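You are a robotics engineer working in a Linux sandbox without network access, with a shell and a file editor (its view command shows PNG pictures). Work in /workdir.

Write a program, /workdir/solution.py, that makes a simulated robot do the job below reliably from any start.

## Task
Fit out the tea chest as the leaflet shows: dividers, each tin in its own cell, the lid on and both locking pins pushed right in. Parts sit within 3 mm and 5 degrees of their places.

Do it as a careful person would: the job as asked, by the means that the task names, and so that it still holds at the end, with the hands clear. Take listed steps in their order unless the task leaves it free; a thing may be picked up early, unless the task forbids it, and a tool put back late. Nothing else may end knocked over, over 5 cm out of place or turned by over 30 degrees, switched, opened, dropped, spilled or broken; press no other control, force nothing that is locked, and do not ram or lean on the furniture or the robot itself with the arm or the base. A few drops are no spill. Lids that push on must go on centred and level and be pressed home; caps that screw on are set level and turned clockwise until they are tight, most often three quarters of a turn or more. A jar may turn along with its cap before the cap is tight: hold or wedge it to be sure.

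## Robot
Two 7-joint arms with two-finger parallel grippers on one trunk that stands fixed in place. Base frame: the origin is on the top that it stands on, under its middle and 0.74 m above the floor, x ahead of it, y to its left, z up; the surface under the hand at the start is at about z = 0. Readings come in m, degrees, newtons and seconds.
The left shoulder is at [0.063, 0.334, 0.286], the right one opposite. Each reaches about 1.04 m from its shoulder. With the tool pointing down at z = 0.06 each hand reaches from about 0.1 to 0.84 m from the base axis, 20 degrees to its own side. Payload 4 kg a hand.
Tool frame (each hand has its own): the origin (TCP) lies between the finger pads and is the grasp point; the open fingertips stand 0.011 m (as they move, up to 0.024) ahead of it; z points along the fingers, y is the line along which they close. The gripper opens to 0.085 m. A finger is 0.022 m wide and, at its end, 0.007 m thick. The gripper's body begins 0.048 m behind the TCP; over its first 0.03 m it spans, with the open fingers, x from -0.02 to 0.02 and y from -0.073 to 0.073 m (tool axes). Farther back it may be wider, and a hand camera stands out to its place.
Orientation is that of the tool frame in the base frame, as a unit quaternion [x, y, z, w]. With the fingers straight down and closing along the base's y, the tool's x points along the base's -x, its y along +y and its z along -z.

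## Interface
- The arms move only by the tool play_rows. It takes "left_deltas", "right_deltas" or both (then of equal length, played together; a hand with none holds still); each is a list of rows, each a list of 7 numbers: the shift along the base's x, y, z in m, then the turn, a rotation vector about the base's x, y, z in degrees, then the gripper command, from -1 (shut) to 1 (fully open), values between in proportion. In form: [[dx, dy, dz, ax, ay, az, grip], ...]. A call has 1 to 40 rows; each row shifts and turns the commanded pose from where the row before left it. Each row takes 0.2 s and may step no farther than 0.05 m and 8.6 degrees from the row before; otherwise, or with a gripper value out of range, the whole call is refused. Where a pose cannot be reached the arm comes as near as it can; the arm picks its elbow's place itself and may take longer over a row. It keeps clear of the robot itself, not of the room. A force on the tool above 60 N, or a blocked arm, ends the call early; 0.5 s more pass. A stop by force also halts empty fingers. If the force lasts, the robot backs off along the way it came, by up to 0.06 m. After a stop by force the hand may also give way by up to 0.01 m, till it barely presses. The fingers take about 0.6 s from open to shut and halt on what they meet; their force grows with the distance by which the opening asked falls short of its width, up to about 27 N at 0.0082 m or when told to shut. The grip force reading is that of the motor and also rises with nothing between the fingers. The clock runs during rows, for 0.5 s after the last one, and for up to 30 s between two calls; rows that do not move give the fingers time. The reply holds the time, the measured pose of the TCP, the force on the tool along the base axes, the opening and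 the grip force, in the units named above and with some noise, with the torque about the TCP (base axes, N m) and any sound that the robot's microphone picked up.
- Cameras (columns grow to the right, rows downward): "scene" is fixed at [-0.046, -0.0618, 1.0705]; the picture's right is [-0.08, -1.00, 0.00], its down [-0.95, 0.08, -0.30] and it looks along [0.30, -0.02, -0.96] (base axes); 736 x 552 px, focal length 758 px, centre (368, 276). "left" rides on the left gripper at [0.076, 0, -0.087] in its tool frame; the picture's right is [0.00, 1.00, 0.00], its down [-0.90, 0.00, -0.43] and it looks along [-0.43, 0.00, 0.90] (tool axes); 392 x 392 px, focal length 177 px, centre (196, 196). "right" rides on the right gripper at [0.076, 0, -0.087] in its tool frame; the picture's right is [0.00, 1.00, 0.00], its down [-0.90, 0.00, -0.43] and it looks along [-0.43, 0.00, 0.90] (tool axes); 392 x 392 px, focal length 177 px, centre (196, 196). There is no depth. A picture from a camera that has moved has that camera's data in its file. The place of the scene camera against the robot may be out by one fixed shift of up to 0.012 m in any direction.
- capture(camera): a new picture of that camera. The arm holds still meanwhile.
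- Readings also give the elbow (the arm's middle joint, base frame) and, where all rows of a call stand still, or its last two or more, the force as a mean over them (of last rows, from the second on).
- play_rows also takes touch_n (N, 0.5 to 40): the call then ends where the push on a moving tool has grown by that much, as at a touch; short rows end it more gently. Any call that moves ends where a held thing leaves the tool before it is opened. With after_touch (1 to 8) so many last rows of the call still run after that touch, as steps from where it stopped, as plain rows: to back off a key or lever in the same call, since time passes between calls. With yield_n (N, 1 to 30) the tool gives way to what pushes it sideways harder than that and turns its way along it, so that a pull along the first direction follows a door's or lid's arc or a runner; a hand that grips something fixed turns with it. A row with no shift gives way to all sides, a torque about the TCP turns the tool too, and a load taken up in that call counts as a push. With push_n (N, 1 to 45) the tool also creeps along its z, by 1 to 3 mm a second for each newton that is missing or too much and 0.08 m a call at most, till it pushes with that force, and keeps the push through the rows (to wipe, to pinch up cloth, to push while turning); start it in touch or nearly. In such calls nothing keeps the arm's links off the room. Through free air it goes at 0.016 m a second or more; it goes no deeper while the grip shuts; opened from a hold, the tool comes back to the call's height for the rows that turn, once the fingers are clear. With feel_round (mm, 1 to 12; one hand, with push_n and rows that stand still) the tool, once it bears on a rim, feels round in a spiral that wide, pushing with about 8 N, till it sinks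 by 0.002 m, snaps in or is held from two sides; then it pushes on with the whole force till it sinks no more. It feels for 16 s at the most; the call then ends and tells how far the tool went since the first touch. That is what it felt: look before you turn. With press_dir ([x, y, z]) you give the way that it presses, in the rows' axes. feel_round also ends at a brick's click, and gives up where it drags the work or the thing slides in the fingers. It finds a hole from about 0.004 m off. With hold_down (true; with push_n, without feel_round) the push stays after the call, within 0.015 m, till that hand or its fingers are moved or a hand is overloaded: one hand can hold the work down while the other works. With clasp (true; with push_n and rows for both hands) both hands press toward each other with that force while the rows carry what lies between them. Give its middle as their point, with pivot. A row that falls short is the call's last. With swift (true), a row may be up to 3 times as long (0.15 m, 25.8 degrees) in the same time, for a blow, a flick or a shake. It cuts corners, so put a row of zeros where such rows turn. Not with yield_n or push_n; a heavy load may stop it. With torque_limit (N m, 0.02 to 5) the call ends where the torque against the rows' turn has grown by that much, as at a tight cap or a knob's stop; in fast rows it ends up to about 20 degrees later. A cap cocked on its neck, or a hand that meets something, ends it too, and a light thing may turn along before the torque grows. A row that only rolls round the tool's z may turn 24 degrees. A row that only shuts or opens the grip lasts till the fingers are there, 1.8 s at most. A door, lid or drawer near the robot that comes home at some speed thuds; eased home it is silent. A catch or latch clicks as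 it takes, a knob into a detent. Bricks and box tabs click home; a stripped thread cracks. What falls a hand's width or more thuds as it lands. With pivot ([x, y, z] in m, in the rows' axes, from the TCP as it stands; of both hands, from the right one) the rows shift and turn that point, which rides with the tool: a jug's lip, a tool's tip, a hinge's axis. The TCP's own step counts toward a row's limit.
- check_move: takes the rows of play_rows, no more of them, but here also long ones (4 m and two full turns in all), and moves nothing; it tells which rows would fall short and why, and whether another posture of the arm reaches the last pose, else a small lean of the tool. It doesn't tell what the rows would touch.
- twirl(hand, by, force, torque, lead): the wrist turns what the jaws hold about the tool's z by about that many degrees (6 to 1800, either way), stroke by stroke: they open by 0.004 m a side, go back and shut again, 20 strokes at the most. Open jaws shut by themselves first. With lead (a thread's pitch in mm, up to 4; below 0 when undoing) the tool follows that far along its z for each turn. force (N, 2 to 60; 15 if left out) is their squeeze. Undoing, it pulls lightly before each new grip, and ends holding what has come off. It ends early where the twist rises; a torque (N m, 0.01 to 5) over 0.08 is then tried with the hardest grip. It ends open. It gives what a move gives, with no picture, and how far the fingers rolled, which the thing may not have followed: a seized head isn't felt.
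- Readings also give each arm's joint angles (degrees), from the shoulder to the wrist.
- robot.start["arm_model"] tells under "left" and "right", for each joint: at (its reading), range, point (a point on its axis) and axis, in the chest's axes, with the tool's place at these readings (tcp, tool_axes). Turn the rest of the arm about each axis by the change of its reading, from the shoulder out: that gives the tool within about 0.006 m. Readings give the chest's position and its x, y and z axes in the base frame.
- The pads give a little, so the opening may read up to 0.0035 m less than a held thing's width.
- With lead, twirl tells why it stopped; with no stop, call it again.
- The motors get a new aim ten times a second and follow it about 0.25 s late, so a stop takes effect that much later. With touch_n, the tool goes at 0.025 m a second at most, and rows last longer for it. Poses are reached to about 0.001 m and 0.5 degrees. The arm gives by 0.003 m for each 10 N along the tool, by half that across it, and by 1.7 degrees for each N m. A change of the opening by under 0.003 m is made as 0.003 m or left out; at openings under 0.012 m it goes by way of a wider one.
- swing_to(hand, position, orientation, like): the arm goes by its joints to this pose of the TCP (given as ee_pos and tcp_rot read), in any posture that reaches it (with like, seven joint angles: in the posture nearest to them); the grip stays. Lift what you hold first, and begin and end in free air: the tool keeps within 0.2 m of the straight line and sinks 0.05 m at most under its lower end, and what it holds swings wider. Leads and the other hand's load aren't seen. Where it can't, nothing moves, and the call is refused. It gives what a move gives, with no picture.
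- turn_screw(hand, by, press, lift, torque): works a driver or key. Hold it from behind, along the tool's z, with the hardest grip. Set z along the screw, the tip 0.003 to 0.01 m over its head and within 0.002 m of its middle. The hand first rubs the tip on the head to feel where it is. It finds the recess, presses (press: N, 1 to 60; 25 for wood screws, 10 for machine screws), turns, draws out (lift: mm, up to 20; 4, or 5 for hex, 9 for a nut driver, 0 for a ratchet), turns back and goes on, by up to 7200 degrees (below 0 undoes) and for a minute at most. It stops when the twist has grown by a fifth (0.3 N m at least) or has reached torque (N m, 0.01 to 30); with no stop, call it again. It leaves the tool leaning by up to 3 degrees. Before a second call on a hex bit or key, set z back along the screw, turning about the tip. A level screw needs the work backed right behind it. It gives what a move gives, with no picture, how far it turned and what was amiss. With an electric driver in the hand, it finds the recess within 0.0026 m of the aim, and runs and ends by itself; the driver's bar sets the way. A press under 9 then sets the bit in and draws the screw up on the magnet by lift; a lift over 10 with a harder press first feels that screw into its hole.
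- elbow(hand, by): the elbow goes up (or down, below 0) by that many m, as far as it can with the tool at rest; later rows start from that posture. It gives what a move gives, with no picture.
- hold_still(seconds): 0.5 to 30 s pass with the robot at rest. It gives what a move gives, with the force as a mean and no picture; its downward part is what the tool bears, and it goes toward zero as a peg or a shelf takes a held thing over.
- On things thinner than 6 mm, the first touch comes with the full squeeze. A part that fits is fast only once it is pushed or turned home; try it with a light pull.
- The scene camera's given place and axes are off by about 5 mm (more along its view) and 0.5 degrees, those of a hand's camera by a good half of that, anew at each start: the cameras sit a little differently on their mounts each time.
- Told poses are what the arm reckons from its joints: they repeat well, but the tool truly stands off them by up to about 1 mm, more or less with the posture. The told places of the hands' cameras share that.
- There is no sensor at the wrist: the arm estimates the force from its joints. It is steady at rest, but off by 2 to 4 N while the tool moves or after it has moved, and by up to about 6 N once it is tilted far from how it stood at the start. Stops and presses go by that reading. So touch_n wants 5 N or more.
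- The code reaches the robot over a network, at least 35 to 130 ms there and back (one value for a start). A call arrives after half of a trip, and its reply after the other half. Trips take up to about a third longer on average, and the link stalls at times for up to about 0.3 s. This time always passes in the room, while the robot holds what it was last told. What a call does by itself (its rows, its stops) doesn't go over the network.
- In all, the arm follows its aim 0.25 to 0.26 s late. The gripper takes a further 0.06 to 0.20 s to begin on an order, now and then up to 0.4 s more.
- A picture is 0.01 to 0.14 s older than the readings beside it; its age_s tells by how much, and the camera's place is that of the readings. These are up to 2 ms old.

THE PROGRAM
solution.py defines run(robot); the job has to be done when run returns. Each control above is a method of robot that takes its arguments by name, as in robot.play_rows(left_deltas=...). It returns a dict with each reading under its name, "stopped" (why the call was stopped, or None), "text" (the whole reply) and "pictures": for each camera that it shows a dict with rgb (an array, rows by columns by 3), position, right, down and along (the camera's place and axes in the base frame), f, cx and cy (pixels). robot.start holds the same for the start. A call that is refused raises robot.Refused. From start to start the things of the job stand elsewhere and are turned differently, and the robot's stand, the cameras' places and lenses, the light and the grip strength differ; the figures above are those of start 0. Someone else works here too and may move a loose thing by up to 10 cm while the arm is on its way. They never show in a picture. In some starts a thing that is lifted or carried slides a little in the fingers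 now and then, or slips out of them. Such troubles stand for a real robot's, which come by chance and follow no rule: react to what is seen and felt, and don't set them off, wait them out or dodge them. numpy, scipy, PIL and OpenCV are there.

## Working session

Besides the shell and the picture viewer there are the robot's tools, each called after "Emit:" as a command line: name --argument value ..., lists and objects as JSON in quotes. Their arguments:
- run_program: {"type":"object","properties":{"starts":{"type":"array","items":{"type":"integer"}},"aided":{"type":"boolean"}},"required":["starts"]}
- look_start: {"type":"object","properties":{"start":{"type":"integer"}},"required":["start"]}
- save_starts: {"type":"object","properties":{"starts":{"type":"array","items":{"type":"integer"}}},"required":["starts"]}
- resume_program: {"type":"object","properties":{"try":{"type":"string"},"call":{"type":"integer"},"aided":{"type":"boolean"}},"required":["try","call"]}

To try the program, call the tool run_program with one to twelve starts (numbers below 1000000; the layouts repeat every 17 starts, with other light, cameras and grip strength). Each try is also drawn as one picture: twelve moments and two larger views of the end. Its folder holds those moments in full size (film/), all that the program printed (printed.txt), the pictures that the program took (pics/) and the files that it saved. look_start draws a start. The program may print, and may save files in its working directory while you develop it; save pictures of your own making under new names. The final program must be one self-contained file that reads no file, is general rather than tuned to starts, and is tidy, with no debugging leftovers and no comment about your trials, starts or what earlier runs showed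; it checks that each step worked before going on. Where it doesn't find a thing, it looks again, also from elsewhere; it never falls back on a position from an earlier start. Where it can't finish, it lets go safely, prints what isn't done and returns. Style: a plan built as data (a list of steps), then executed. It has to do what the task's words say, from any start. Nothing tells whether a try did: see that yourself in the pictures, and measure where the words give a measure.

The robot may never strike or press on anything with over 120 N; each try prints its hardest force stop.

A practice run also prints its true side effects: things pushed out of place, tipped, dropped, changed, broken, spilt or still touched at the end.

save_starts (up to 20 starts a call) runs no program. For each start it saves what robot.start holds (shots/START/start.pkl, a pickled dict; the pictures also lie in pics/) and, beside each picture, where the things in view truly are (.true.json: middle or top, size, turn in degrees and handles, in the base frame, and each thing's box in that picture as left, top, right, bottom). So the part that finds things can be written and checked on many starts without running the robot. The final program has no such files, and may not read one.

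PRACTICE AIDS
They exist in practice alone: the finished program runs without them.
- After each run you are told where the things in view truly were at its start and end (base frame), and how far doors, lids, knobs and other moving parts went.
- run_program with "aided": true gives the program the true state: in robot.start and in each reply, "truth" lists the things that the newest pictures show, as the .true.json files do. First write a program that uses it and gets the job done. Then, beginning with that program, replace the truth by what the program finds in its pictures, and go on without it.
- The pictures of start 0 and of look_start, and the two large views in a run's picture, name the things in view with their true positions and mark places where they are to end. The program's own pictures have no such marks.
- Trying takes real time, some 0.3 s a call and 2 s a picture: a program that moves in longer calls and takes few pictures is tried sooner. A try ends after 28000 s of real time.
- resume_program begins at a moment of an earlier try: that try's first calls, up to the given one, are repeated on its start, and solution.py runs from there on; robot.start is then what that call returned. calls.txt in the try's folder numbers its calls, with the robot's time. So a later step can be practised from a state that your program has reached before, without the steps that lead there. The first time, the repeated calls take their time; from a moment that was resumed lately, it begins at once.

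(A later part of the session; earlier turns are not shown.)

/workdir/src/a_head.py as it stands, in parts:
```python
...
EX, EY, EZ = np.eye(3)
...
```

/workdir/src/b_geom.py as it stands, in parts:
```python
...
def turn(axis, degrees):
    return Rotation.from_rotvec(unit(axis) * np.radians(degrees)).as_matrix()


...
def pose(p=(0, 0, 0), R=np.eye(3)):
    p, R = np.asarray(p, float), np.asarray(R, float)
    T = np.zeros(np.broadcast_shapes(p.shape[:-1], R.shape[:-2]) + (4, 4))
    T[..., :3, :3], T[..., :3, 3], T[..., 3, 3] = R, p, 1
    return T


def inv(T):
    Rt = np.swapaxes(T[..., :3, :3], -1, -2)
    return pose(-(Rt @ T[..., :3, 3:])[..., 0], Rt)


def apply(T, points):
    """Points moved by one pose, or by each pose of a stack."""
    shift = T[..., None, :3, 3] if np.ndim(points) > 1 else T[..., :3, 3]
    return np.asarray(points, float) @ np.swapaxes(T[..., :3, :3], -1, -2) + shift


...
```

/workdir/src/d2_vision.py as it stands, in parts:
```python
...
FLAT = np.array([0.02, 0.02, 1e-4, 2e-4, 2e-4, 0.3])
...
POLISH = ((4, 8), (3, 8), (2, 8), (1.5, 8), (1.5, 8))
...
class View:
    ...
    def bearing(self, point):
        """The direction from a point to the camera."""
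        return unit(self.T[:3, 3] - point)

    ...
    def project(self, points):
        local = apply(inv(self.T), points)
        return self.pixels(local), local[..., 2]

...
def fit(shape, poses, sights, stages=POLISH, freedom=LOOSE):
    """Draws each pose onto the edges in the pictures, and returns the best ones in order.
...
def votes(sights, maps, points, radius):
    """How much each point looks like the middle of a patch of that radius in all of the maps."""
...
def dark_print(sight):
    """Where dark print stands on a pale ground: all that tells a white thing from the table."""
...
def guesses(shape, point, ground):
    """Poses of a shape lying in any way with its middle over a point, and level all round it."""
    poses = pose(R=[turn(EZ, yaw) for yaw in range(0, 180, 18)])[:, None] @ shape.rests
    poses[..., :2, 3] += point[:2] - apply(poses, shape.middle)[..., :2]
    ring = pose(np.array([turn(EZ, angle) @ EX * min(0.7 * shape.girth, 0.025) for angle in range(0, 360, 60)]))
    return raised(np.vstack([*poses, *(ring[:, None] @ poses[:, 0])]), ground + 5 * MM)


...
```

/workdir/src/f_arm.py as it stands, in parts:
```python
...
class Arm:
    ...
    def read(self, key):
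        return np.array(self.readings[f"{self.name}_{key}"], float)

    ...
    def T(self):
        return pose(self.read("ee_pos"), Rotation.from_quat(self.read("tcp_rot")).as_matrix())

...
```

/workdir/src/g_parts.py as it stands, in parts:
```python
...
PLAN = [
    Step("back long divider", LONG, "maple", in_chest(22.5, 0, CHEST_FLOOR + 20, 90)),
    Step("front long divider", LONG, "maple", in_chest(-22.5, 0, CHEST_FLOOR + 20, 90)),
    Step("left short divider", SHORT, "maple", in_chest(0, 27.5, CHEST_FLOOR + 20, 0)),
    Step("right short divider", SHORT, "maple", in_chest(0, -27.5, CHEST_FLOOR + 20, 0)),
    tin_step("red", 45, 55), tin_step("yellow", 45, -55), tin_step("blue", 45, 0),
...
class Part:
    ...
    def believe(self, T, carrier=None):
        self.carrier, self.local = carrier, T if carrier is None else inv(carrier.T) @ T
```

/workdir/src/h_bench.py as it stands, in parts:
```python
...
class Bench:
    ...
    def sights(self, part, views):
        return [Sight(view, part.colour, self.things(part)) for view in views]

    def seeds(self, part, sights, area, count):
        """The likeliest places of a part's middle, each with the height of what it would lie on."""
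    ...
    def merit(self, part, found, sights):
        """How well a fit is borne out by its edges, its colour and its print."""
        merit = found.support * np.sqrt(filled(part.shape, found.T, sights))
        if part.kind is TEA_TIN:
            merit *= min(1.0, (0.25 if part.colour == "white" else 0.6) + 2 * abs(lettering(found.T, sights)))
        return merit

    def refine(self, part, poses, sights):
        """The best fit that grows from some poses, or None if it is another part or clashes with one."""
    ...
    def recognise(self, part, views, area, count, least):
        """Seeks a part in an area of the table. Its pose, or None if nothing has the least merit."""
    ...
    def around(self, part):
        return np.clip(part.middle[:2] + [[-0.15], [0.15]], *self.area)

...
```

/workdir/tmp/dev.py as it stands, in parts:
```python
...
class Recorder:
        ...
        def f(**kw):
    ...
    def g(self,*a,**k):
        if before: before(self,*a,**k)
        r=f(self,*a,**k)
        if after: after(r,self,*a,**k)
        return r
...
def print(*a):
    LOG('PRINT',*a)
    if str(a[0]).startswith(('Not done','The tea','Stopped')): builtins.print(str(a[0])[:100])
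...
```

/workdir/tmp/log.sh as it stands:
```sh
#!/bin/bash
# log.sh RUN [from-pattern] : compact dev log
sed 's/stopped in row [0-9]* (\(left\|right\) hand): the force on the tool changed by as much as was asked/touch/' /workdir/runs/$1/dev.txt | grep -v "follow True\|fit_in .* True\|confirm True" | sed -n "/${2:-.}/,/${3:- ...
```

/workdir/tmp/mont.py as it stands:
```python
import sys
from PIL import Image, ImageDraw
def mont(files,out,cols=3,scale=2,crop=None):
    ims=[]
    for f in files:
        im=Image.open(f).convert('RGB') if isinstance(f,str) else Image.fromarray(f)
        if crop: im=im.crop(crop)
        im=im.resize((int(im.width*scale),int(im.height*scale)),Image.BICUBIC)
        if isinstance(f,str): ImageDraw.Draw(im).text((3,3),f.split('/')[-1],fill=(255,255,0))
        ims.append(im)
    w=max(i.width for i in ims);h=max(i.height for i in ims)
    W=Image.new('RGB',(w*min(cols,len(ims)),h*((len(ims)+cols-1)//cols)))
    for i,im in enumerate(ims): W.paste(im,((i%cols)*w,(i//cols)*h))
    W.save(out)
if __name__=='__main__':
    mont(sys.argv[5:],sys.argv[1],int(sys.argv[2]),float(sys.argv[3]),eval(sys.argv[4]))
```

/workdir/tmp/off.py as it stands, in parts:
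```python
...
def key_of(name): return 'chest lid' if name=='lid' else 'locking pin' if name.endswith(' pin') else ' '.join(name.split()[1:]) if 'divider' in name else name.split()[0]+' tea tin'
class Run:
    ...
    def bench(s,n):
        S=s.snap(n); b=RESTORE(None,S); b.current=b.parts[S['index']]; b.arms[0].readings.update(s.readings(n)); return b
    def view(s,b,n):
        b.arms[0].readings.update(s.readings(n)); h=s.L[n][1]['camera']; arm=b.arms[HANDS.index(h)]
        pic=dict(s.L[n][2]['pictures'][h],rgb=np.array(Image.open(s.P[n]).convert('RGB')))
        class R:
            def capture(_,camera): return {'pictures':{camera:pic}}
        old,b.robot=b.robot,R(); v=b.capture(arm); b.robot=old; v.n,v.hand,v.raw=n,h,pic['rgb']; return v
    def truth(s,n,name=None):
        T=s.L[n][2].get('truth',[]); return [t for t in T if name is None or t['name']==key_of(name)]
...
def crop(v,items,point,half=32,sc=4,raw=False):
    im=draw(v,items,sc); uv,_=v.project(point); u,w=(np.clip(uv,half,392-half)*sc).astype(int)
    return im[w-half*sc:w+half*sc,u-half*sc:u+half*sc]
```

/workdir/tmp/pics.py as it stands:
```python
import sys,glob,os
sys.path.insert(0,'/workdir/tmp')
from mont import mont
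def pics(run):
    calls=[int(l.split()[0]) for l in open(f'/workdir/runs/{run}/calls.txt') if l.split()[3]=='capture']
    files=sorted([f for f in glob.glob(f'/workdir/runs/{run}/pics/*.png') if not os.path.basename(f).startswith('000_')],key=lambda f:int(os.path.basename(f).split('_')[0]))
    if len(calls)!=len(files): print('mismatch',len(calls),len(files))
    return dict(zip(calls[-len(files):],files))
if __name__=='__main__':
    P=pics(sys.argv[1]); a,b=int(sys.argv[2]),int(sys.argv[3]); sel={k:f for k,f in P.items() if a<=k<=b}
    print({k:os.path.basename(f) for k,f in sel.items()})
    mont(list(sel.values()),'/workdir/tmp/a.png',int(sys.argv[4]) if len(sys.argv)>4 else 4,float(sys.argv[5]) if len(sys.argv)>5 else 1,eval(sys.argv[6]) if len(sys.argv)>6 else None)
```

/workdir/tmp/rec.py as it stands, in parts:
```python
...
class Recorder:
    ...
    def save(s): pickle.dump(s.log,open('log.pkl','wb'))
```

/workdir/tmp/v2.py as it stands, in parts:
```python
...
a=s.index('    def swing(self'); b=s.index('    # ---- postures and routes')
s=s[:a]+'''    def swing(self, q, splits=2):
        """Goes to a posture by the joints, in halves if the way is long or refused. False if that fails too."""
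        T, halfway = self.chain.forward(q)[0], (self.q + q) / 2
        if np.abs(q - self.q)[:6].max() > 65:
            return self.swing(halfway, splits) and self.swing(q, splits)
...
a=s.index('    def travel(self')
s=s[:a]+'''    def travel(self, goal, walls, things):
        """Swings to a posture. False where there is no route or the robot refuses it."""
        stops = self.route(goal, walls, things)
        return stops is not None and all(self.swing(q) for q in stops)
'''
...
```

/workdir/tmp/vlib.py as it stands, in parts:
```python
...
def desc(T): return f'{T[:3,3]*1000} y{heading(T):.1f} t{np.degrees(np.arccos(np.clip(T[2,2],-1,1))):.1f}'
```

View /workdir/runs/014_start12/film.png

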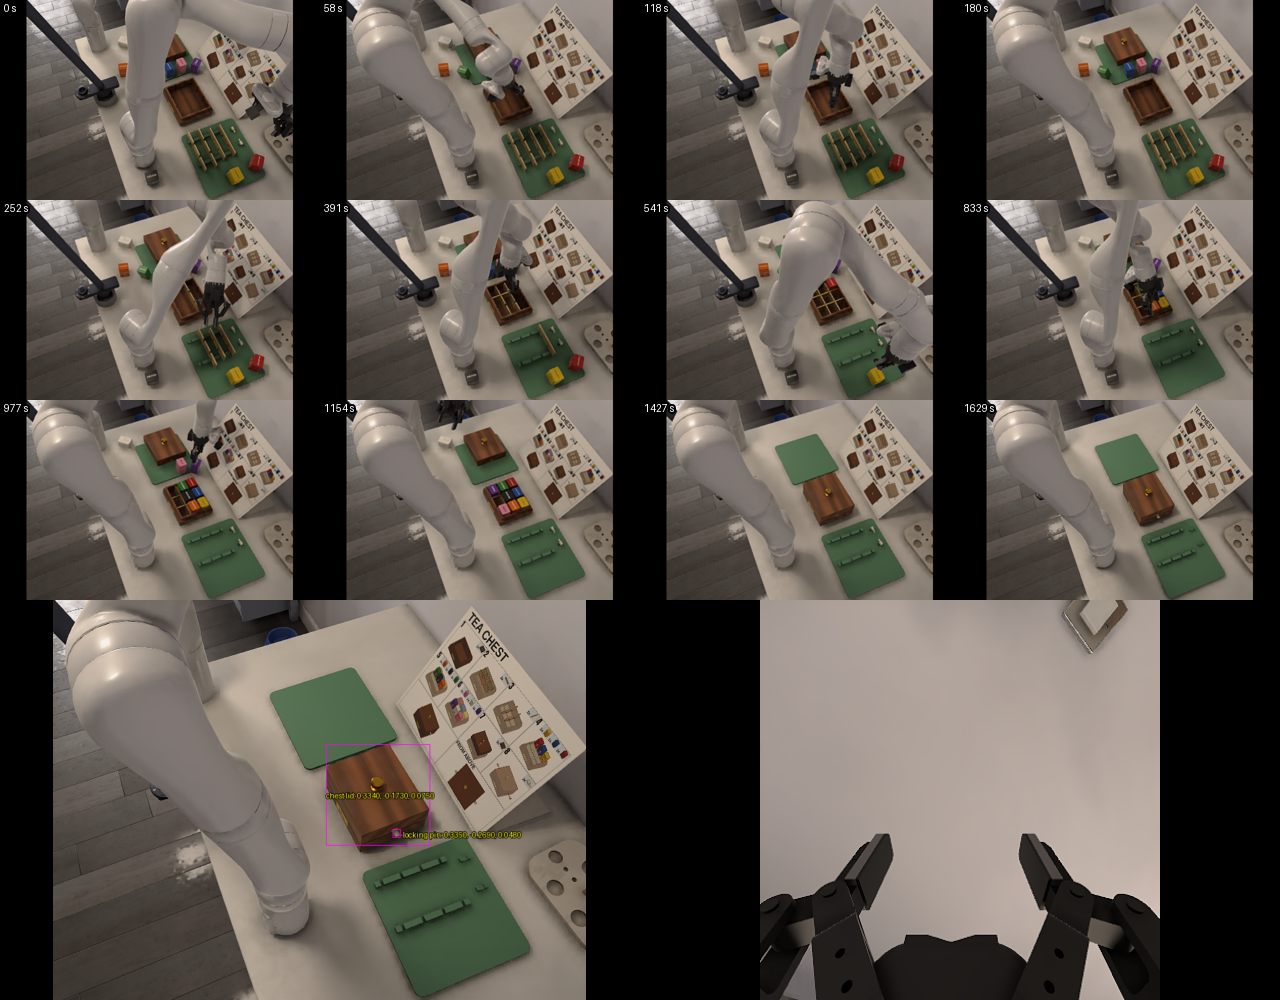

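```bash
cd /workdir && cat > tmp/ev.py <<'EOF'
# ev.py RUN... : last true pose of every part, relative to the lid's last pose (aided runs)
from off import *
for run in sys.argv[1:]:
    R=Run(run); last={}
    lid=None
    for n,e in enumerate(R.L):
        for t in e[2].get('truth',[]):
            if t['name']=='chest lid': lid=t
    C=np.array(lid['centre'])*(1,1,0); yaw=(lid['yaw']+180)%180-90; Ci=inv(pose(C,turn(EZ,yaw)))
    out=[]; worst=0
    for st in PLAN:
        want=apply(st.place,np.array([0,0,.035]) if st.name=='lid' else np.array([.0015,0,0]) if st.name.endswith(' pin') else np.zeros(3)); got=None
        for n,e in enumerate(R.L):
            if e[0]!='capture': continue
            for t in e[2].get('truth',[]):
                if t['name']==key_of(st.name) and np.linalg.norm(apply(Ci,np.array(t['centre']))-want)<.015: got=t
        if got is None: out.append(st.name+' MISSING'); continue
        d=(apply(Ci,np.array(got['centre']))-want)*1000; dy=(got['yaw']-yaw+45)%90-45
        bad=np.linalg.norm(d)>2.2 or abs(dy)>3 or (got.get('tilt',0)>3 and 'pin' not in st.name.split())
        if bad or st.name.endswith(' pin'): out.append(f"{st.name} {np.round(d,1).tolist()} y{dy:.0f} t{got.get('tilt')}"+('!' if bad else ''))
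    print(run,' | '.join(out))
EOF
python3 tmp/ev.py 014_start{1,2,4,7,8,9,12,14}; W=190 tmp/log.sh 014_start1 | awk -F'[][ ]' '($2>=296 && $2<=330) || ($2>=470 && $2<=640)'
```

```text
014_start1 black tin [-2.0, -1.0, 0.5] y-1 t0! | white tin [-2.0, -1.0, 0.5] y0 t0! | left pin [-0.0, 0.0, -0.6] y0 t7 | right pin [-0.0, -1.0, -0.6] y0 t7
014_start2 blue tin [1.0, -2.0, 0.5] y-1 t0! | green tin [1.0, -2.0, 0.5] y0 t0! | black tin [1.0, -2.0, 0.5] y0 t0! | white tin [1.0, -2.0, 0.5] y0 t0! | left pin [-0.0, 0.0, -0.6] y1 t7 | right pin [-0.0, -1.0, -0.6] y-1 t7
014_start4 left pin [-0.0, 1.0, -0.6] y0 t7 | right pin [-0.0, 0.0, -0.6] y0 t7
014_start7 left pin [-0.0, 0.0, -0.6] y0 t31 | right pin [-0.0, -1.0, -0.6] y0 t7
014_start8 left pin [-0.0, 0.0, -0.6] y0 t7 | right pin [-0.0, -1.0, -0.6] y0 t7
014_start9 left pin [-1.0, 1.0, -0.6] y0 t7 | right pin [-1.0, -1.0, -0.6] y0 t7
014_start12 yellow tin [-1.0, -2.0, 0.5] y0 t0! | blue tin [2.0, -1.0, 0.5] y0 t0! | green tin [1.0, -2.0, 0.5] y0 t0! | left pin [1.0, -0.0, -0.6] y0 t7 | right pin [1.0, -1.0, -0.6] y0 t7
014_start14 left pin [-0.0, -0.0, -0.6] y1 t7 | right pin [-0.0, -1.0, -0.6] y0 t7
[299 609s c52] grasped gap 36.7 held-nominal [-0.4  0.  -0.2] | truth d=[-0.2  0.  -1. ] y-85.0 t0
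[307 629s c52]   stroke True sway 0.0 part-goal [ 0.1 -0.2 -0.6] F [-1.8  0.9  5.1] gap 36.7
[314 640s c53]   shortfall 2.8 [0.1 0.4 0. ] [ 0.   0.  -0.2] | truth d=[0.3 0.4 1.4] y90.0 t0
[314 640s c53] confirm False
[319 652s c54] locate [379.1  24.9  40.1] y90.0 t0.0 2 views merit 0.35 | truth d=[ 0.1 -0.1 -1.9] y90.0 t0
[319 652s c54]   shortfall -1.0 [-0.7 -0.3 -1.4] [ 0. -0. -0.] | truth d=[-0.2  0.6 -0.5] y90.0 t0
[319 652s c54] ===== green tin
[323 661s c55] locate [204.2 250.4  37.2] y21.3 t13.7 2 views merit 0.42 | truth d=[0.2 0.4 0.2] y21.0 t14
[323 661s c56] choose right cost 2.1 tilts 17/15 w47 open65 drop0 home=True [333.8  80.6  41.5] y90.0 t0.0 
[473 951s c72]   shortfall 0.6 [-0.2  0.2  0. ] [ 0.  0. -0.] | truth d=[-0.5 -0.9 -0.5] y90.0 t0
[473 951s c72] ===== white tin
[499 1008s c76]   chest moved [ 0.4 -0.8] -0.1 10 views
[499 1008s c80]   survey white tin [163.9 349.6  31.5] y151.2 t0.0
[499 1008s c80]   survey lid [382.  374.7   9.4] y3.6 t0.0
[499 1008s c80]   survey left pin [ 656.  -159.3    9.5] y-10.7 t0.0
[499 1008s c80]   survey right pin [ 651.7 -160.6   14.4] y-10.8 t0.0
[499 1008s c80]   flat 1718
[506 1029s c81] locate [162.9 349.3  31.5] y151.3 t0.0 2 views merit 0.36 | truth d=[-0.1 -0.7 -0.5] y152.0 t0
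[506 1029s c81] choose right cost 6.1 tilts 15/15 w37 open55 drop14 home=True [289.9  24.4  41.5] y-90.1 t0.0 
[518 1056s c82] grasped gap 36.7 held-nominal [-0.2  0.  -0.8] | truth d=[-0.3  0.3 -0.5] y152.0 t0
[523 1067s c83]   chest moved [-1.1  0.1] 0.0 1 views
[528 1075s c83]   stroke True sway 0.0 part-goal [-0.4 -0.1 14.4] F [-2.5  0.1  2.5] gap 36.7
[535 1082s c83]   chest moved [1.  0.4] 0.1 2 views
[535 1082s c83]   shortfall 1.2 [ 0.4 -1.   0. ] [ 0.   0.  -0.1] | truth d=[ 1.7 -0.  -0.5] y-90.0 t0
[535 1082s c83] ===== lid
[542 1097s c84] locate [382.1 374.7   9.2] y-176.3 t0.0 2 views merit 0.57 | truth d=[ 0.1 -0.3  0.2] y-86.0 t0
[542 1097s c84] choose left cost 0.3 tilts 0/0 w26 open52 drop0 home=True [334.7  24.9  40. ] y-0.1 t0.0 
[551 1110s c85] grasped gap 25.9 held-nominal [-0.2  0.  -0.1] | truth d=[ 0.2 -0.   0.1] y-86.0 t0
[565 1141s c87]   inspect 2 views d(tool) [-0.7  0.6 -0. ] [ 0.8 -0.1 -0. ] sup 0.51 | truth d=[-0.2  1.   0.1] y90.0 t0
[565 1141s c87]   chest moved [-0.4  2.7] 0.2 3 views
[567 1146s c87]    stop: touch [333.7  25.1 118.3] F [-0.6, -0.6, -0.2] touch 7
[568 1147s c87]   stroke True sway 0.0 part-goal [ 0.3 -0.7  0.5] F [-2.3  1.8 11.6] gap 25.9
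[575 1155s c87]   shortfall 0.5 [0. 0. 0.] [0. 0. 0.] | truth d=[0.4 1.6 0. ] y90.0 t0
[575 1155s c87] ===== left pin
[583 1178s c90] locate [ 597.4 -196.7    4.5] y-138.9 t0.0 2 views merit 0.20 | truth d=[170.6  32.7 -14.5] y-87.0 t0
[583 1178s c94] choose NONE
[583 1178s c94] MAKE ROOM
[608 1224s c97]   chest moved [-0.1 -2. ] -0.0 10 views
[608 1224s c100]   survey left pin [ 426.1 -226.6   24.1] y-88.2 t0.0
[608 1224s c100]   survey right pin [ 423.5 -172.4   20.1] y91.6 t0.0
[608 1224s c100]   flat 1855
[608 1224s c100] choose right cost 0.9 tilts 0/0 w12 open19 drop0 home=True [334.3 119.1  48.6] y90.0 t0.0 
[613 1239s c101] locate [ 426.4 -228.1   20.9] y-86.7 t0.0 2 views merit 0.36 | truth d=[0.5 0.9 1.9] y-87.0 t0
[613 1239s c101] choose right cost 1.0 tilts 0/0 w12 open19 drop0 home=True [334.3 119.1  48.6] y90.0 t0.0 
[620 1255s c101]    stop: touch [ 427.  -241.8   39.9] F [-1.5, -0.6, 4.2] touch 6
[622 1257s c101] grasped gap 11.5 held-nominal [ 0.3  0.  -0.7] | truth d=[-0.5  0.7 -0. ] y-86.0 t0
[626 1267s c101]   chest moved [ 0.1 -2.1] -0.0 1 views
[634 1286s c102]   chest moved [ 0.5 -0.9] -0.1 1 views
[636 1288s c102]   stroke True sway 0.8 part-goal [-0.2  0.8  0.1] F [-3.   8.7  0.5] gap 11.5
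```

```bash
cd /workdir && cat > tmp/span.sh <<'EOF'
#!/bin/bash
# span.sh RUN a b : log lines between call numbers
/workdir/tmp/log.sh $1 | awk -F'[][ ]' -v a=$2 -v b=$3 '$2>=a && $2<=b' | grep -v "  survey .*\(divider\|tin\|lid\)"
EOF
chmod +x tmp/span.sh; export W=175; tmp/span.sh 014_start9 68 112; echo; tmp/span.sh 014_start9 425 490; echo; tmp/span.sh 014_start12 140 175; echo; tmp/span.sh 014_start12 645 740; python3 tmp/pics.py 014_start1 576 583 4 0.8
```

```text
[74 154s c26]   survey left pin [ 358.7 -188.2   19.2] y94.2 t0.0
[74 154s c26]   survey right pin [ 362.3 -241.8   20.9] y-83.3 t0.0
[74 154s c26]   flat 1690
[74 154s c26] ===== back long divider
[78 177s c28] locate [ 204.1 -230.3   31.6] y95.3 t34.1 2 views merit 0.32 | truth d=[-12.9  -1.3   2.6] y-86.0 t0
[78 177s c28] choose right cost 2.8 tilts 34/0 w5 open14 drop0 home=True [256.   25.1  30. ] y90.0 t0.0 
[85 192s c28] RECOVER Setback('the fingers shut to 7.4 mm on it')
[88 197s c28] PRINT back long divider: the fingers shut to 7.4 mm on it
[93 208s c29] locate [ 215.3 -229.2   29.2] y94.8 t9.2 2 views merit 0.34 | truth d=[ 0.3 -0.2  0.2] y-85.0 t10
[93 208s c29] choose left cost 0.3 tilts 9/0 w5 open23 drop0 home=True [256.   25.1  30. ] y90.0 t0.0 
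[95 212s c29] REFUSED swing_to it found no way there; nothing moved
[106 232s c30] grasped gap 4.7 held-nominal [ 0.3  0.  -0.1] | truth d=[ 0.3 -0.4  0.2] y-85.0 t8

[432 864s c69] locate [ -79.4 -241.6   31.7] y62.3 t0.0 3 views merit 0.47 | truth d=[ 0.6 -0.6 -0.3] y62.0 t0
[432 864s c71] choose left cost 4.6 tilts 0/0 w47 open65 drop10 home=True [234.   25.3  41.5] y-90.2 t0.0 
[437 880s c78]   route left None
[437 880s c78] RECOVER Setback('the left arm finds no way there')
[437 880s c78] PRINT black tin: the left arm finds no way there
[444 899s c82] locate [ -79.8 -241.3   31.6] y62.2 t0.0 2 views merit 0.53 | truth d=[ 0.2 -0.3 -0.4] y62.0 t0
[444 899s c84] choose left cost 5.3 tilts 0/0 w37 open55 drop12 home=True [234.   25.3  41.5] y89.8 t0.0 
[459 934s c89] grasped gap 36.7 held-nominal [-0.2  0.  -0.3] | truth d=[ 0.4 -0.5 -0.5] y62.0 t0
[469 949s c90]   stroke True sway 0.0 part-goal [ 0.1 -0.3 10.9] F [ 0.1  1.  -1.2] gap 36.7
[476 958s c91]   shortfall -0.9 [0.3 0.1 0. ] [0.  0.  0.1] | truth d=[-0.3 -0.1 -0.5] y90.0 t0
[476 958s c91] ===== purple tin
[480 966s c92] locate [384.5 210.7  40.5] y99.6 t0.0 2 views merit 0.39 | truth d=[ 0.5  0.7 -0.5] y100.0 t0
[480 966s c92] choose right cost 0.2 tilts 0/0 w47 open65 drop0 home=True [188.8  80.   41.5] y-90.1 t0.0 

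[143 314s c35]   shortfall 0.5 [-0.1 -0.1 -0. ] [0. 0. 0.] | truth d=[-0.5 -0.8  0. ] y-90.0 t0
[143 314s c35] ===== left short divider
[147 320s c36] locate [ 353.4 -407.7   36.2] y87.2 t8.7 2 views merit 0.37 | truth d=[ 2.4 -0.7  7.2] y-92.0 t0
[147 320s c36] choose right cost 0.5 tilts 9/0 w5 open23 drop0 home=True [ 334.  -147.3   30. ] y-0.1 t0.0 
[152 329s c36] RECOVER Setback('it is no longer where it was')
[154 331s c36] PRINT left short divider: it is no longer where it was
[159 342s c37] locate [ 351.5 -407.5   29.5] y88.0 t0.0 2 views merit 0.43 | truth d=[ 0.5 -0.5  0.5] y-92.0 t0
[159 342s c37] choose right cost 0.9 tilts 0/0 w5 open23 drop0 home=True [ 334.  -147.3   30. ] y179.9 t0.0 
[166 354s c37] grasped gap 4.3 held-nominal [0.2 0.  0.5] | truth d=[-0.4 -0.5  0.4] y-92.0 t1

[648 1311s c103] locate [370.3 165.7   8.5] y1.0 t0.0 2 views merit 0.64 | truth d=[ 0.3 -0.3 -0.5] y91.0 t0
[648 1311s c103] choose right cost 0.4 tilts 0/0 w26 open52 drop0 home=True [ 334.2 -175.8   40. ] y-0.1 t0.0 
[657 1329s c104] grasped gap 25.9 held-nominal [ 0.6  0.  -0.1] | truth d=[ 0.3 -0.2 -0.4] y91.0 t0
[659 1331s c104]    stop: stopped in row 1 (right hand): the held thing left the tool [370.  166.  119.6] F [-1.6, 0.0, -0.6] touch None
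[659 1331s c104] RECOVER Slipped('it slipped out of the fingers')
[661 1334s c104] PRINT lid: it slipped out of the fingers
[667 1345s c105] locate [369.3 168.1   9.3] y1.0 t0.0 2 views merit 0.59 | truth d=[ 0.3 -0.9  0.3] y91.0 t0
[667 1345s c105] choose left cost 0.4 tilts 0/0 w26 open52 drop0 home=True [ 334.2 -175.8   40. ] y-0.1 t0.0 
[674 1360s c105] grasped gap 25.9 held-nominal [ 0.9  0.  -0.3] | truth d=[ 1.1 -0.8 -0.4] y91.0 t0
[687 1388s c107]   inspect 2 views d(tool) [ 0.7  0.8 -0.2] [ 1.1 -0.   0.2] sup 0.55 | truth d=[-0.   1.3  0.5] y90.0 t0
[687 1388s c107]   chest moved [-0.3  3. ] 0.0 3 views
[689 1393s c107]   stroke True sway 0.0 part-goal [ 0.1 -0.5 -0.3] F [-0.1  1.1  1.8] gap 25.9
[695 1401s c107]   shortfall 0.3 [0. 0. 0.] [0. 0. 0.] | truth d=[-0.1  1.2  0. ] y90.0 t0
[695 1401s c107] ===== left pin
[730 1462s c113]   chest moved [ 0.6 -1.8] -0.0 10 views
[730 1462s c115]   survey left pin [ 452.6 -380.3   19.9] y86.5 t0.0
[730 1462s c115]   survey right pin [ 450.5 -434.5   21.4] y-92.1 t0.0
[730 1462s c115]   flat 1855
[734 1471s c116] locate [ 452.8 -380.    20. ] y87.7 t0.0 2 views merit 0.48 | truth d=[-0.1 -0.   1. ] y88.0 t0
[734 1471s c116] choose right cost 1.0 tilts 0/0 w12 open19 drop0 home=True [334.7 -81.1  48.6] y89.9 t0.0 
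{578: '632_right.png', 580: '634_right.png', 583: '637_right.png'}
```

View /workdir/tmp/a.png

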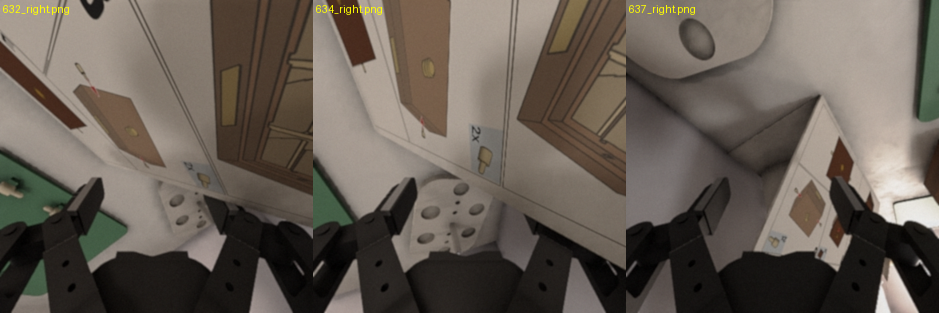

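```bash
cd /workdir && cat > tmp/t2.py <<'EOF'
# survey and locate errors from the logs
from off import *
import re
for run in sys.argv[1:]:
    R=Run(run); txt=open(R.dir+'/dev.txt').read().split('\n'); S={}; name=None
    for line in txt:
        m=re.match(r'\[(\d+) .*\]   survey (.*?) (\[(.*?)\] y(\S+) t(\S+)|None)',line)
        if m:
            n=int(m[1]); T=[t for k in range(n-30,n+1) for t in R.truth(k,m[2])]
            if m[3]=='None': print(run[4:],n,'survey',m[2],'None', T[-1]['centre'] if T else ''); continue
            p=np.array(m[4].split(),float)/1000+(m[2]=='lid')*.035*EZ
            if not T: print(run[4:],n,'survey',m[2],'no truth',p); continue
            t=min(T,key=lambda t:np.linalg.norm(p-t['centre'])); d=(p-t['centre'])*1000
            if np.linalg.norm(d)>7 or ('pin' not in m[2].split() and abs(min(float(m[6]),180-float(m[6]))-min(t['tilt'],180-t['tilt']))>8): print(run[4:],n,'survey',m[2],d,'t',m[6],t['tilt'])
        m=re.match(r'.*===== (.*)',line)
        if m: name=m[1]
        m=re.match(r'\[(\d+) .*\] locate .* t(\S+) (\d) views merit (\S+) \| truth d=\[(.*)\] y(\S+) t(\S+)',line)
        if m:
            d=np.array(m[5].split(),float)
            if np.linalg.norm(d)>2.6 or ('pin' not in name.split() and abs(float(m[2])-float(m[7]))>3.5): print(run[4:],m[1],'LOCATE',name,d,'t',m[2],m[7],'merit',m[4])
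EOF
python3 tmp/t2.py 014_start{1,2,4,7,8,9,12,14} 013_start{3,6,8,13,15}
```

```text
start1 68 survey white tin None [0.163, 0.35, 0.032]
start1 68 survey right pin [218.4  36.3  -2.9] t 0.0 0
start1 499 survey left pin [233.   12.7  -9.5] t 0.0 0
start1 499 survey right pin [228.7  11.4  -4.6] t 0.0 0
start1 583 LOCATE left pin [170.6  32.7 -14.5] t 0.0 0 merit 0.20
start2 321 LOCATE yellow tin [-2.4 -0.6  1.1] t 90.0 90 merit 0.41
start4 70 LOCATE back long divider [-3.5 -0.   0.3] t 7.8 0 merit 0.30
start8 69 survey black tin [-1.4  3.8 -1.3] t 9.8 0
start8 73 LOCATE back long divider [ 2.6  0.4 -0.6] t 10.7 0 merit 0.28
start8 171 LOCATE left short divider [-2.1  0.2  2.4] t 9.1 0 merit 0.35
start8 385 LOCATE orange tin [-2.6 -0.6 -0.5] t 90.0 90 merit 0.40
start9 78 LOCATE back long divider [-12.9  -1.3   2.6] t 34.1 0 merit 0.32
start12 65 survey black tin [-108.4 -122.9   14.4] t 105.4 0
start12 65 survey white tin None [0.196, 0.283, 0.019]
start12 110 LOCATE front long divider [-0.5  0.7  1.9] t 6.6 0 merit 0.27
start12 147 LOCATE left short divider [ 2.4 -0.7  7.2] t 8.7 0 merit 0.37
start12 562 survey left pin [-170.2  231.8   35.8] t 0.0 0
start14 71 LOCATE back long divider [-5.3  1.4  0.6] t 14.5 0 merit 0.29
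start6 453 LOCATE green tin [-2.5 -1.  -0.5] t 90.0 90 merit 0.24
start6 490 LOCATE green tin [-0.1  2.6 -0.7] t 90.0 90 merit 0.43
start6 1155 LOCATE left pin [-1.  -2.1 -1.5] t 0.0 61 merit 0.24
start6 1397 LOCATE right pin [-6.3  5.3 -5.5] t 0.0 90 merit 0.18
start6 1600 LOCATE right pin [-2.4 -0.9  0.6] t 0.0 9 merit 0.39
start8 68 survey black tin [ -7.1 -13.3  10.2] t 26.0 0
start8 518 LOCATE orange tin [-2.8 -0.6 -0.5] t 90.0 90 merit 0.39
start8 539 LOCATE orange tin [-2.8 -0.7 -0.5] t 90.0 90 merit 0.39
start8 560 LOCATE orange tin [-2.8 -0.7 -0.5] t 90.0 90 merit 0.40
start8 581 LOCATE orange tin [-2.8 -0.4 -0.5] t 90.0 90 merit 0.38
start8 694 survey orange tin [ 2.   2.1 14.3] t 4.0 90
start15 68 survey front long divider [-6.   0.4  1.5] t 12.4 0
start15 72 LOCATE back long divider [-1.9 -1.6 16.5] t 0.0 0 merit 0.44
start15 624 LOCATE green tin [-1.4  0.9  3.1] t 88.9 90 merit 0.50
start15 1462 LOCATE right pin [-1.7 -1.5 -2.4] t 0.0 34 merit 0.37
start15 1554 LOCATE left pin [ 0.2 -1.8  2.9] t 0.0 9 merit 0.28
start15 1560 LOCATE right pin [-2.9 -0.9  0.2] t 14.9 31 merit 0.36
```

```bash
cd /workdir && cat > tmp/t3.py <<'EOF'
from off import *
def true_T(t): return pose(t['centre'],turn(EZ,t['yaw']))
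ims=[]
for run,n in [('014_start9',78),('014_start12',147),('014_start14',71),('014_start8',73)]:
    R=Run(run); b=R.bench(n-1); p=b.current; V=[R.view(b,c) for c in [c for c in R.caps if c<=n][-2:]]
    T=b.recognise(p,V,b.around(p),4,.15); t=min(R.truth(n,p.name),key=lambda t:np.linalg.norm(T[:3,3]-t['centre'])); G=true_T(t)
    s=b.sights(p,V); f=fit(p.shape,T,s)[0]; g=fit(p.shape,G,s)[0]; h=fit(p.shape,G,s,POLISH,FLAT)[0]
    print(run,desc(T),'sup %.2f seen %.0f'%f[1:],'| from truth',desc(g.T),'sup %.2f seen %.0f'%g[1:],'| flat sup %.2f seen %.0f'%h[1:], 'prior',desc(p.T))
    for v in V:
        print('   bearing in part frame',G[:3,:3].T@v.bearing(G[:3,3])); ims.append(crop(v,[(p.shape,T)],T[:3,3],80,2))
Image.fromarray(np.vstack([np.hstack(ims[:4]),np.hstack(ims[4:])])).save('/workdir/tmp/a.png')
EOF
python3 tmp/t3.py
```

```text
014_start9 [ 204.13 -230.26   31.63] y95.3 t34.1 sup 0.35 seen 960 | from truth [ 215.54 -229.21   28.27] y-85.1 t1.1 sup 0.36 seen 951 | flat sup 0.35 seen 956 prior [ 216.54 -229.58   29.04] y94.4 t0.0
   bearing in part frame [-0.25  0.51  0.82]
   bearing in part frame [0.51 0.75 0.43]
014_start12 [ 353.36 -407.69   36.18] y87.2 t8.7 sup 0.40 seen 983 | from truth [ 351.99 -407.36   30.33] y-91.7 t1.3 sup 0.41 seen 987 | flat sup 0.39 seen 986 prior [ 352.8  -406.01   30.19] y87.9 t0.0
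   bearing in part frame [-0.3   0.51  0.81]
   bearing in part frame [0.66 0.41 0.63]
014_start14 [ 264.74 -431.62   29.58] y93.3 t14.5 sup 0.31 seen 1051 | from truth [ 270.11 -432.82   29.13] y-86.5 t1.0 sup 0.34 seen 1100 | flat sup 0.32 seen 1093 prior [ 270.16 -432.83   29.44] y92.7 t0.0
   bearing in part frame [-0.27  0.52  0.81]
   bearing in part frame [0.49 0.76 0.42]
014_start8 [ 165.57 -310.62   28.45] y88.5 t10.7 sup 0.34 seen 937 | from truth [ 163.27 -310.59   29.46] y-91.3 t0.7 sup 0.30 seen 1034 | flat sup 0.28 seen 1059 prior [ 162.43 -310.83   29.19] y88.2 t0.0
   bearing in part frame [-0.4   0.65  0.65]
   bearing in part frame [0.43 0.79 0.42]
```

View /workdir/tmp/a.png

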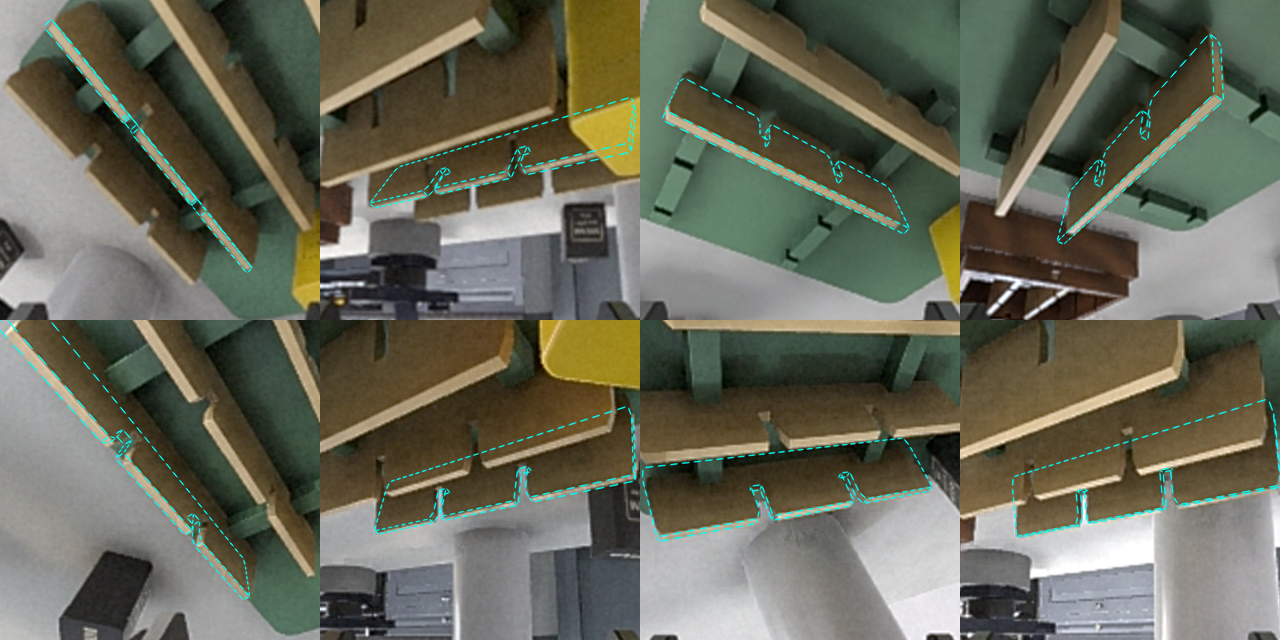

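```bash
cd /workdir && cat > tmp/t4.py <<'EOF'
from off import *
ims=[]
for run,n,nm in [('014_start1',68,'right pin'),('014_start1',499,'left pin'),('014_start12',562,'left pin'),('014_start1',68,'white tin'),('014_start12',65,'white tin'),('014_start12',65,'black tin')]:
    R=Run(run); b=R.bench(n+1 if n>100 else n); p=next(q for q in b.parts if q.name==nm); 
    caps=[c for c in R.caps if c<=n]; caps=caps[-10:] if n>100 else caps[-5:]+caps[-18:-13]
    V=[R.view(b,c) for c in caps]; p.believe(None)
    if n>100: 
        for q in b.parts[-2:]: q.believe(None)
    s=b.sights(p,V); tr={tuple(t['centre']) for c in caps for t in R.truth(c,nm)}; print(run,n,nm,tr)
    for seed in b.seeds(p,s,b.area,9):
        f=b.refine(p,guesses(p.shape,seed,seed[3]),s)
        sc=votes(s,[dark_print(x) if p.colour=='white' else x.likeness for x in s],seed[None,:3],p.shape.girth*(.6 if p.colour=='white' else 1))[0]
        print('   ',seed[:3]*1000,'vote %.2f'%sc,f and desc(f.T)+' sup %.2f seen %.0f merit %.2f'%(f.support,f.seen,b.merit(p,f,s)))
    if nm=='white tin' or nm=='black tin':
        c=np.array(list(tr)[0]); W=sorted(V,key=lambda v:np.abs(v.project(c)[0]-196).max())[:3]
        ims+=[crop(v,[],c,40,2) for v in W]
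Image.fromarray(np.hstack(ims)).save('/workdir/tmp/a.png')
EOF
python3 tmp/t4.py
```

```text
014_start1 68 right pin {(0.423, -0.172, 0.019), (0.426, -0.23, 0.019)}
    [ 422.52 -168.03   18.  ] vote 0.63 [ 423.64 -173.58   21.15] y93.2 t0.0 sup 0.22 seen 179 merit 0.17
    [418.52  83.97   6.  ] vote 0.55 [425.28  83.22  11.6 ] y89.0 t0.0 sup 0.06 seen 114 merit 0.03
    [418.52  43.97  18.  ] vote 0.53 [423.88  42.15  21.18] y99.4 t0.0 sup 0.08 seen 119 merit 0.06
    [418.52 -64.03  18.  ] vote 0.52 [417.97 -71.2    4.82] y3.0 t0.0 sup 0.05 seen 70 merit 0.02
    [ 642.52 -140.03   18.  ] vote 0.48 [ 641.41 -135.72   16.1 ] y0.3 t0.0 sup 0.44 seen 17 merit 0.40
    [418.52 -40.03  18.  ] vote 0.47 [427.52 -44.99  10.92] y94.1 t0.0 sup 0.10 seen 50 merit 0.06
    [418.52   7.97  18.  ] vote 0.46 [418.24   6.87  11.56] y86.4 t0.0 sup 0.09 seen 39 merit 0.08
    [418.52  63.97   6.  ] vote 0.46 [424.18  59.77  20.45] y100.7 t0.0 sup 0.08 seen 121 merit 0.06
    [418.52 -16.03  18.  ] vote 0.45 [428.53 -16.92  10.95] y104.2 t0.0 sup 0.10 seen 52 merit 0.07
014_start1 499 left pin {(0.423, -0.172, 0.019), (0.426, -0.23, 0.019)}
    [ 426.52 -236.03   18.  ] vote 0.61 [ 426.13 -227.92   21.02] y-86.7 t0.0 sup 0.24 seen 345 merit 0.16
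    [ 422.52 -168.03   18.  ] vote 0.58 [ 423.37 -174.25   21.77] y92.4 t0.0 sup 0.26 seen 323 merit 0.19
    [ 658.52 -160.03    6.  ] vote 0.52 [ 656.03 -159.35    9.53] y-10.7 t0.0 sup 0.32 seen 33 merit 0.31
    [422.52  -0.03   6.  ] vote 0.51 [426.05  -8.37   9.85] y103.7 t0.0 sup 0.12 seen 90 merit 0.09
    [422.52 -28.03   6.  ] vote 0.50 [423.21 -33.31  14.46] y90.5 t0.0 sup 0.12 seen 97 merit 0.08
    [422.52  75.97   6.  ] vote 0.50 [424.32  71.13   4.5 ] y104.9 t0.0 sup 0.13 seen 89 merit 0.09
    [422.52  27.97   6.  ] vote 0.45 [428.34  22.73   4.5 ] y103.2 t0.0 sup 0.09 seen 94 merit 0.06
    [354.52  51.97  58.  ] vote 0.44 None
    [438.52 475.97  18.  ] vote 0.43 [440.31 468.1    9.35] y-1.5 t0.0 sup 0.00 seen 0 merit 0.00
014_start12 562 left pin {(0.453, -0.379, 0.019), (0.451, -0.437, 0.019)}
    [369.62 261.23   6.  ] vote 0.52 [366.2  260.83   4.5 ] y-8.5 t0.0 sup 0.07 seen 78 merit 0.05
    [ 449.62 -442.77   18.  ] vote 0.49 [ 451.25 -434.98   19.11] y-92.3 t0.0 sup 0.25 seen 217 merit 0.15
    [ 421.62 -158.77    6.  ] vote 0.47 [ 424.24 -165.79   11.62] y94.6 t0.0 sup 0.11 seen 109 merit 0.07
    [ 421.62 -114.77    6.  ] vote 0.46 [ 427.35 -122.13    4.5 ] y103.8 t0.0 sup 0.11 seen 116 merit 0.07
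    [ 421.62 -138.77    6.  ] vote 0.46 [ 426.34 -143.08    4.5 ] y104.8 t0.0 sup 0.10 seen 102 merit 0.06
    [ 277.62 -150.77   58.  ] vote 0.45 [ 281.46 -146.58   51.17] y11.1 t0.0 sup 0.33 seen 46 merit 0.26
    [ 453.62 -374.77   18.  ] vote 0.45 [ 453.26 -379.79   19.68] y88.4 t0.0 sup 0.26 seen 237 merit 0.15
    [ 249.62 -198.77    6.  ] vote 0.45 None
    [ 585.62 -422.77   18.  ] vote 0.43 [ 591.62 -426.9    11.76] y-162.6 t0.0 sup 0.34 seen 44 merit 0.28
014_start1 68 white tin {(0.163, 0.35, 0.032)}
    [169.52 378.97  25.  ] vote 0.47 [193.25 385.2   28.35] y176.9 t88.1 sup 0.17 seen 609 merit 0.07
    [187.52 324.97  25.  ] vote 0.38 [193.49 323.6   25.39] y-176.1 t87.8 sup 0.14 seen 593 merit 0.09
    [196.52 369.97  25.  ] vote 0.38 [191.11 368.9   25.65] y-176.9 t88.8 sup 0.17 seen 581 merit 0.11
    [ 511.52 -206.03   25.  ] vote 0.37 [ 474.33 -216.16   26.8 ] y-163.1 t90.0 sup 0.21 seen 679 merit 0.07
    [ 619.52 -179.03   25.  ] vote 0.34 [ 636.72 -174.82   53.89] y-4.8 t39.0 sup 0.34 seen 73 merit 0.08
    [151.52 324.97  25.  ] vote 0.32 [160.44 344.58  35.56] y151.7 t16.0 sup 0.19 seen 761 merit 0.07
    [430.52 -71.03  25.  ] vote 0.30 [408.68 -91.73  34.24] y-178.6 t173.8 sup 0.20 seen 394 merit 0.06
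    [ 592.52 -188.03   62.  ] vote 0.30 [ 586.56 -179.56   24.19] y20.0 t80.3 sup 0.20 seen 200 merit 0.10
    [160.52 351.97  62.  ] vote 0.26 [163.6  349.51  31.5 ] y151.4 t0.0 sup 0.35 seen 718 merit 0.34
014_start12 65 white tin {(0.196, 0.283, 0.019)}
    [226.62 252.23  25.  ] vote 0.57 [208.62 267.94  36.92] y49.2 t50.1 sup 0.16 seen 551 merit 0.05
    [  46.62 -440.77   25.  ] vote 0.52 [  43.74 -428.97   37.26] y146.0 t16.7 sup 0.22 seen 174 merit 0.10
    [181.62 252.23  25.  ] vote 0.50 [193.68 271.18  32.23] y136.2 t62.5 sup 0.15 seen 666 merit 0.06
    [ 613.62 -368.77   44.  ] vote 0.47 [ 618.33 -358.34   41.82] y178.6 t10.5 sup 0.19 seen 106 merit 0.06
    [217.62 306.23  25.  ] vote 0.46 [205.33 278.94  58.56] y137.7 t14.4 sup 0.18 seen 609 merit 0.05
    [  19.62 -413.77   25.  ] vote 0.39 [  15.93 -422.51   75.03] y93.8 t30.8 sup 0.23 seen 233 merit 0.07
    [235.62 279.23  25.  ] vote 0.36 [235.92 254.32  23.5 ] y171.8 t90.0 sup 0.13 seen 522 merit 0.07
    [199.62 279.23  44.  ] vote 0.31 [195.14 284.86  21.66] y46.5 t86.1 sup 0.35 seen 598 merit 0.12
    [  73.62 -440.77   71.  ] vote 0.28 [  62.   -431.63   35.23] y171.1 t10.2 sup 0.26 seen 207 merit 0.22
014_start12 65 black tin {(0.058, -0.431, 0.032)}
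    [424.62   0.23  25.  ] vote 0.55 None
    [  82.62 -440.77   25.  ] vote 0.53 [  66.82 -433.91   42.35] y129.7 t0.0 sup 0.19 seen 182 merit 0.08
    [352.62 -26.77  25.  ] vote 0.52 None
    [ -34.38 -575.77   71.  ] vote 0.51 [ -42.04 -564.03   59.57] y179.6 t49.5 sup 0.34 seen 159 merit 0.20
    [ 280.62 -476.77   25.  ] vote 0.51 None
    [ -34.38 -539.77   62.  ] vote 0.50 [ -50.43 -553.85   46.49] y-0.5 t105.5 sup 0.34 seen 162 merit 0.22
    [460.62  99.23  62.  ] vote 0.50 None
    [ 379.62 -377.77   25.  ] vote 0.49 None
    [ 280.62 -377.77   25.  ] vote 0.49 None
```

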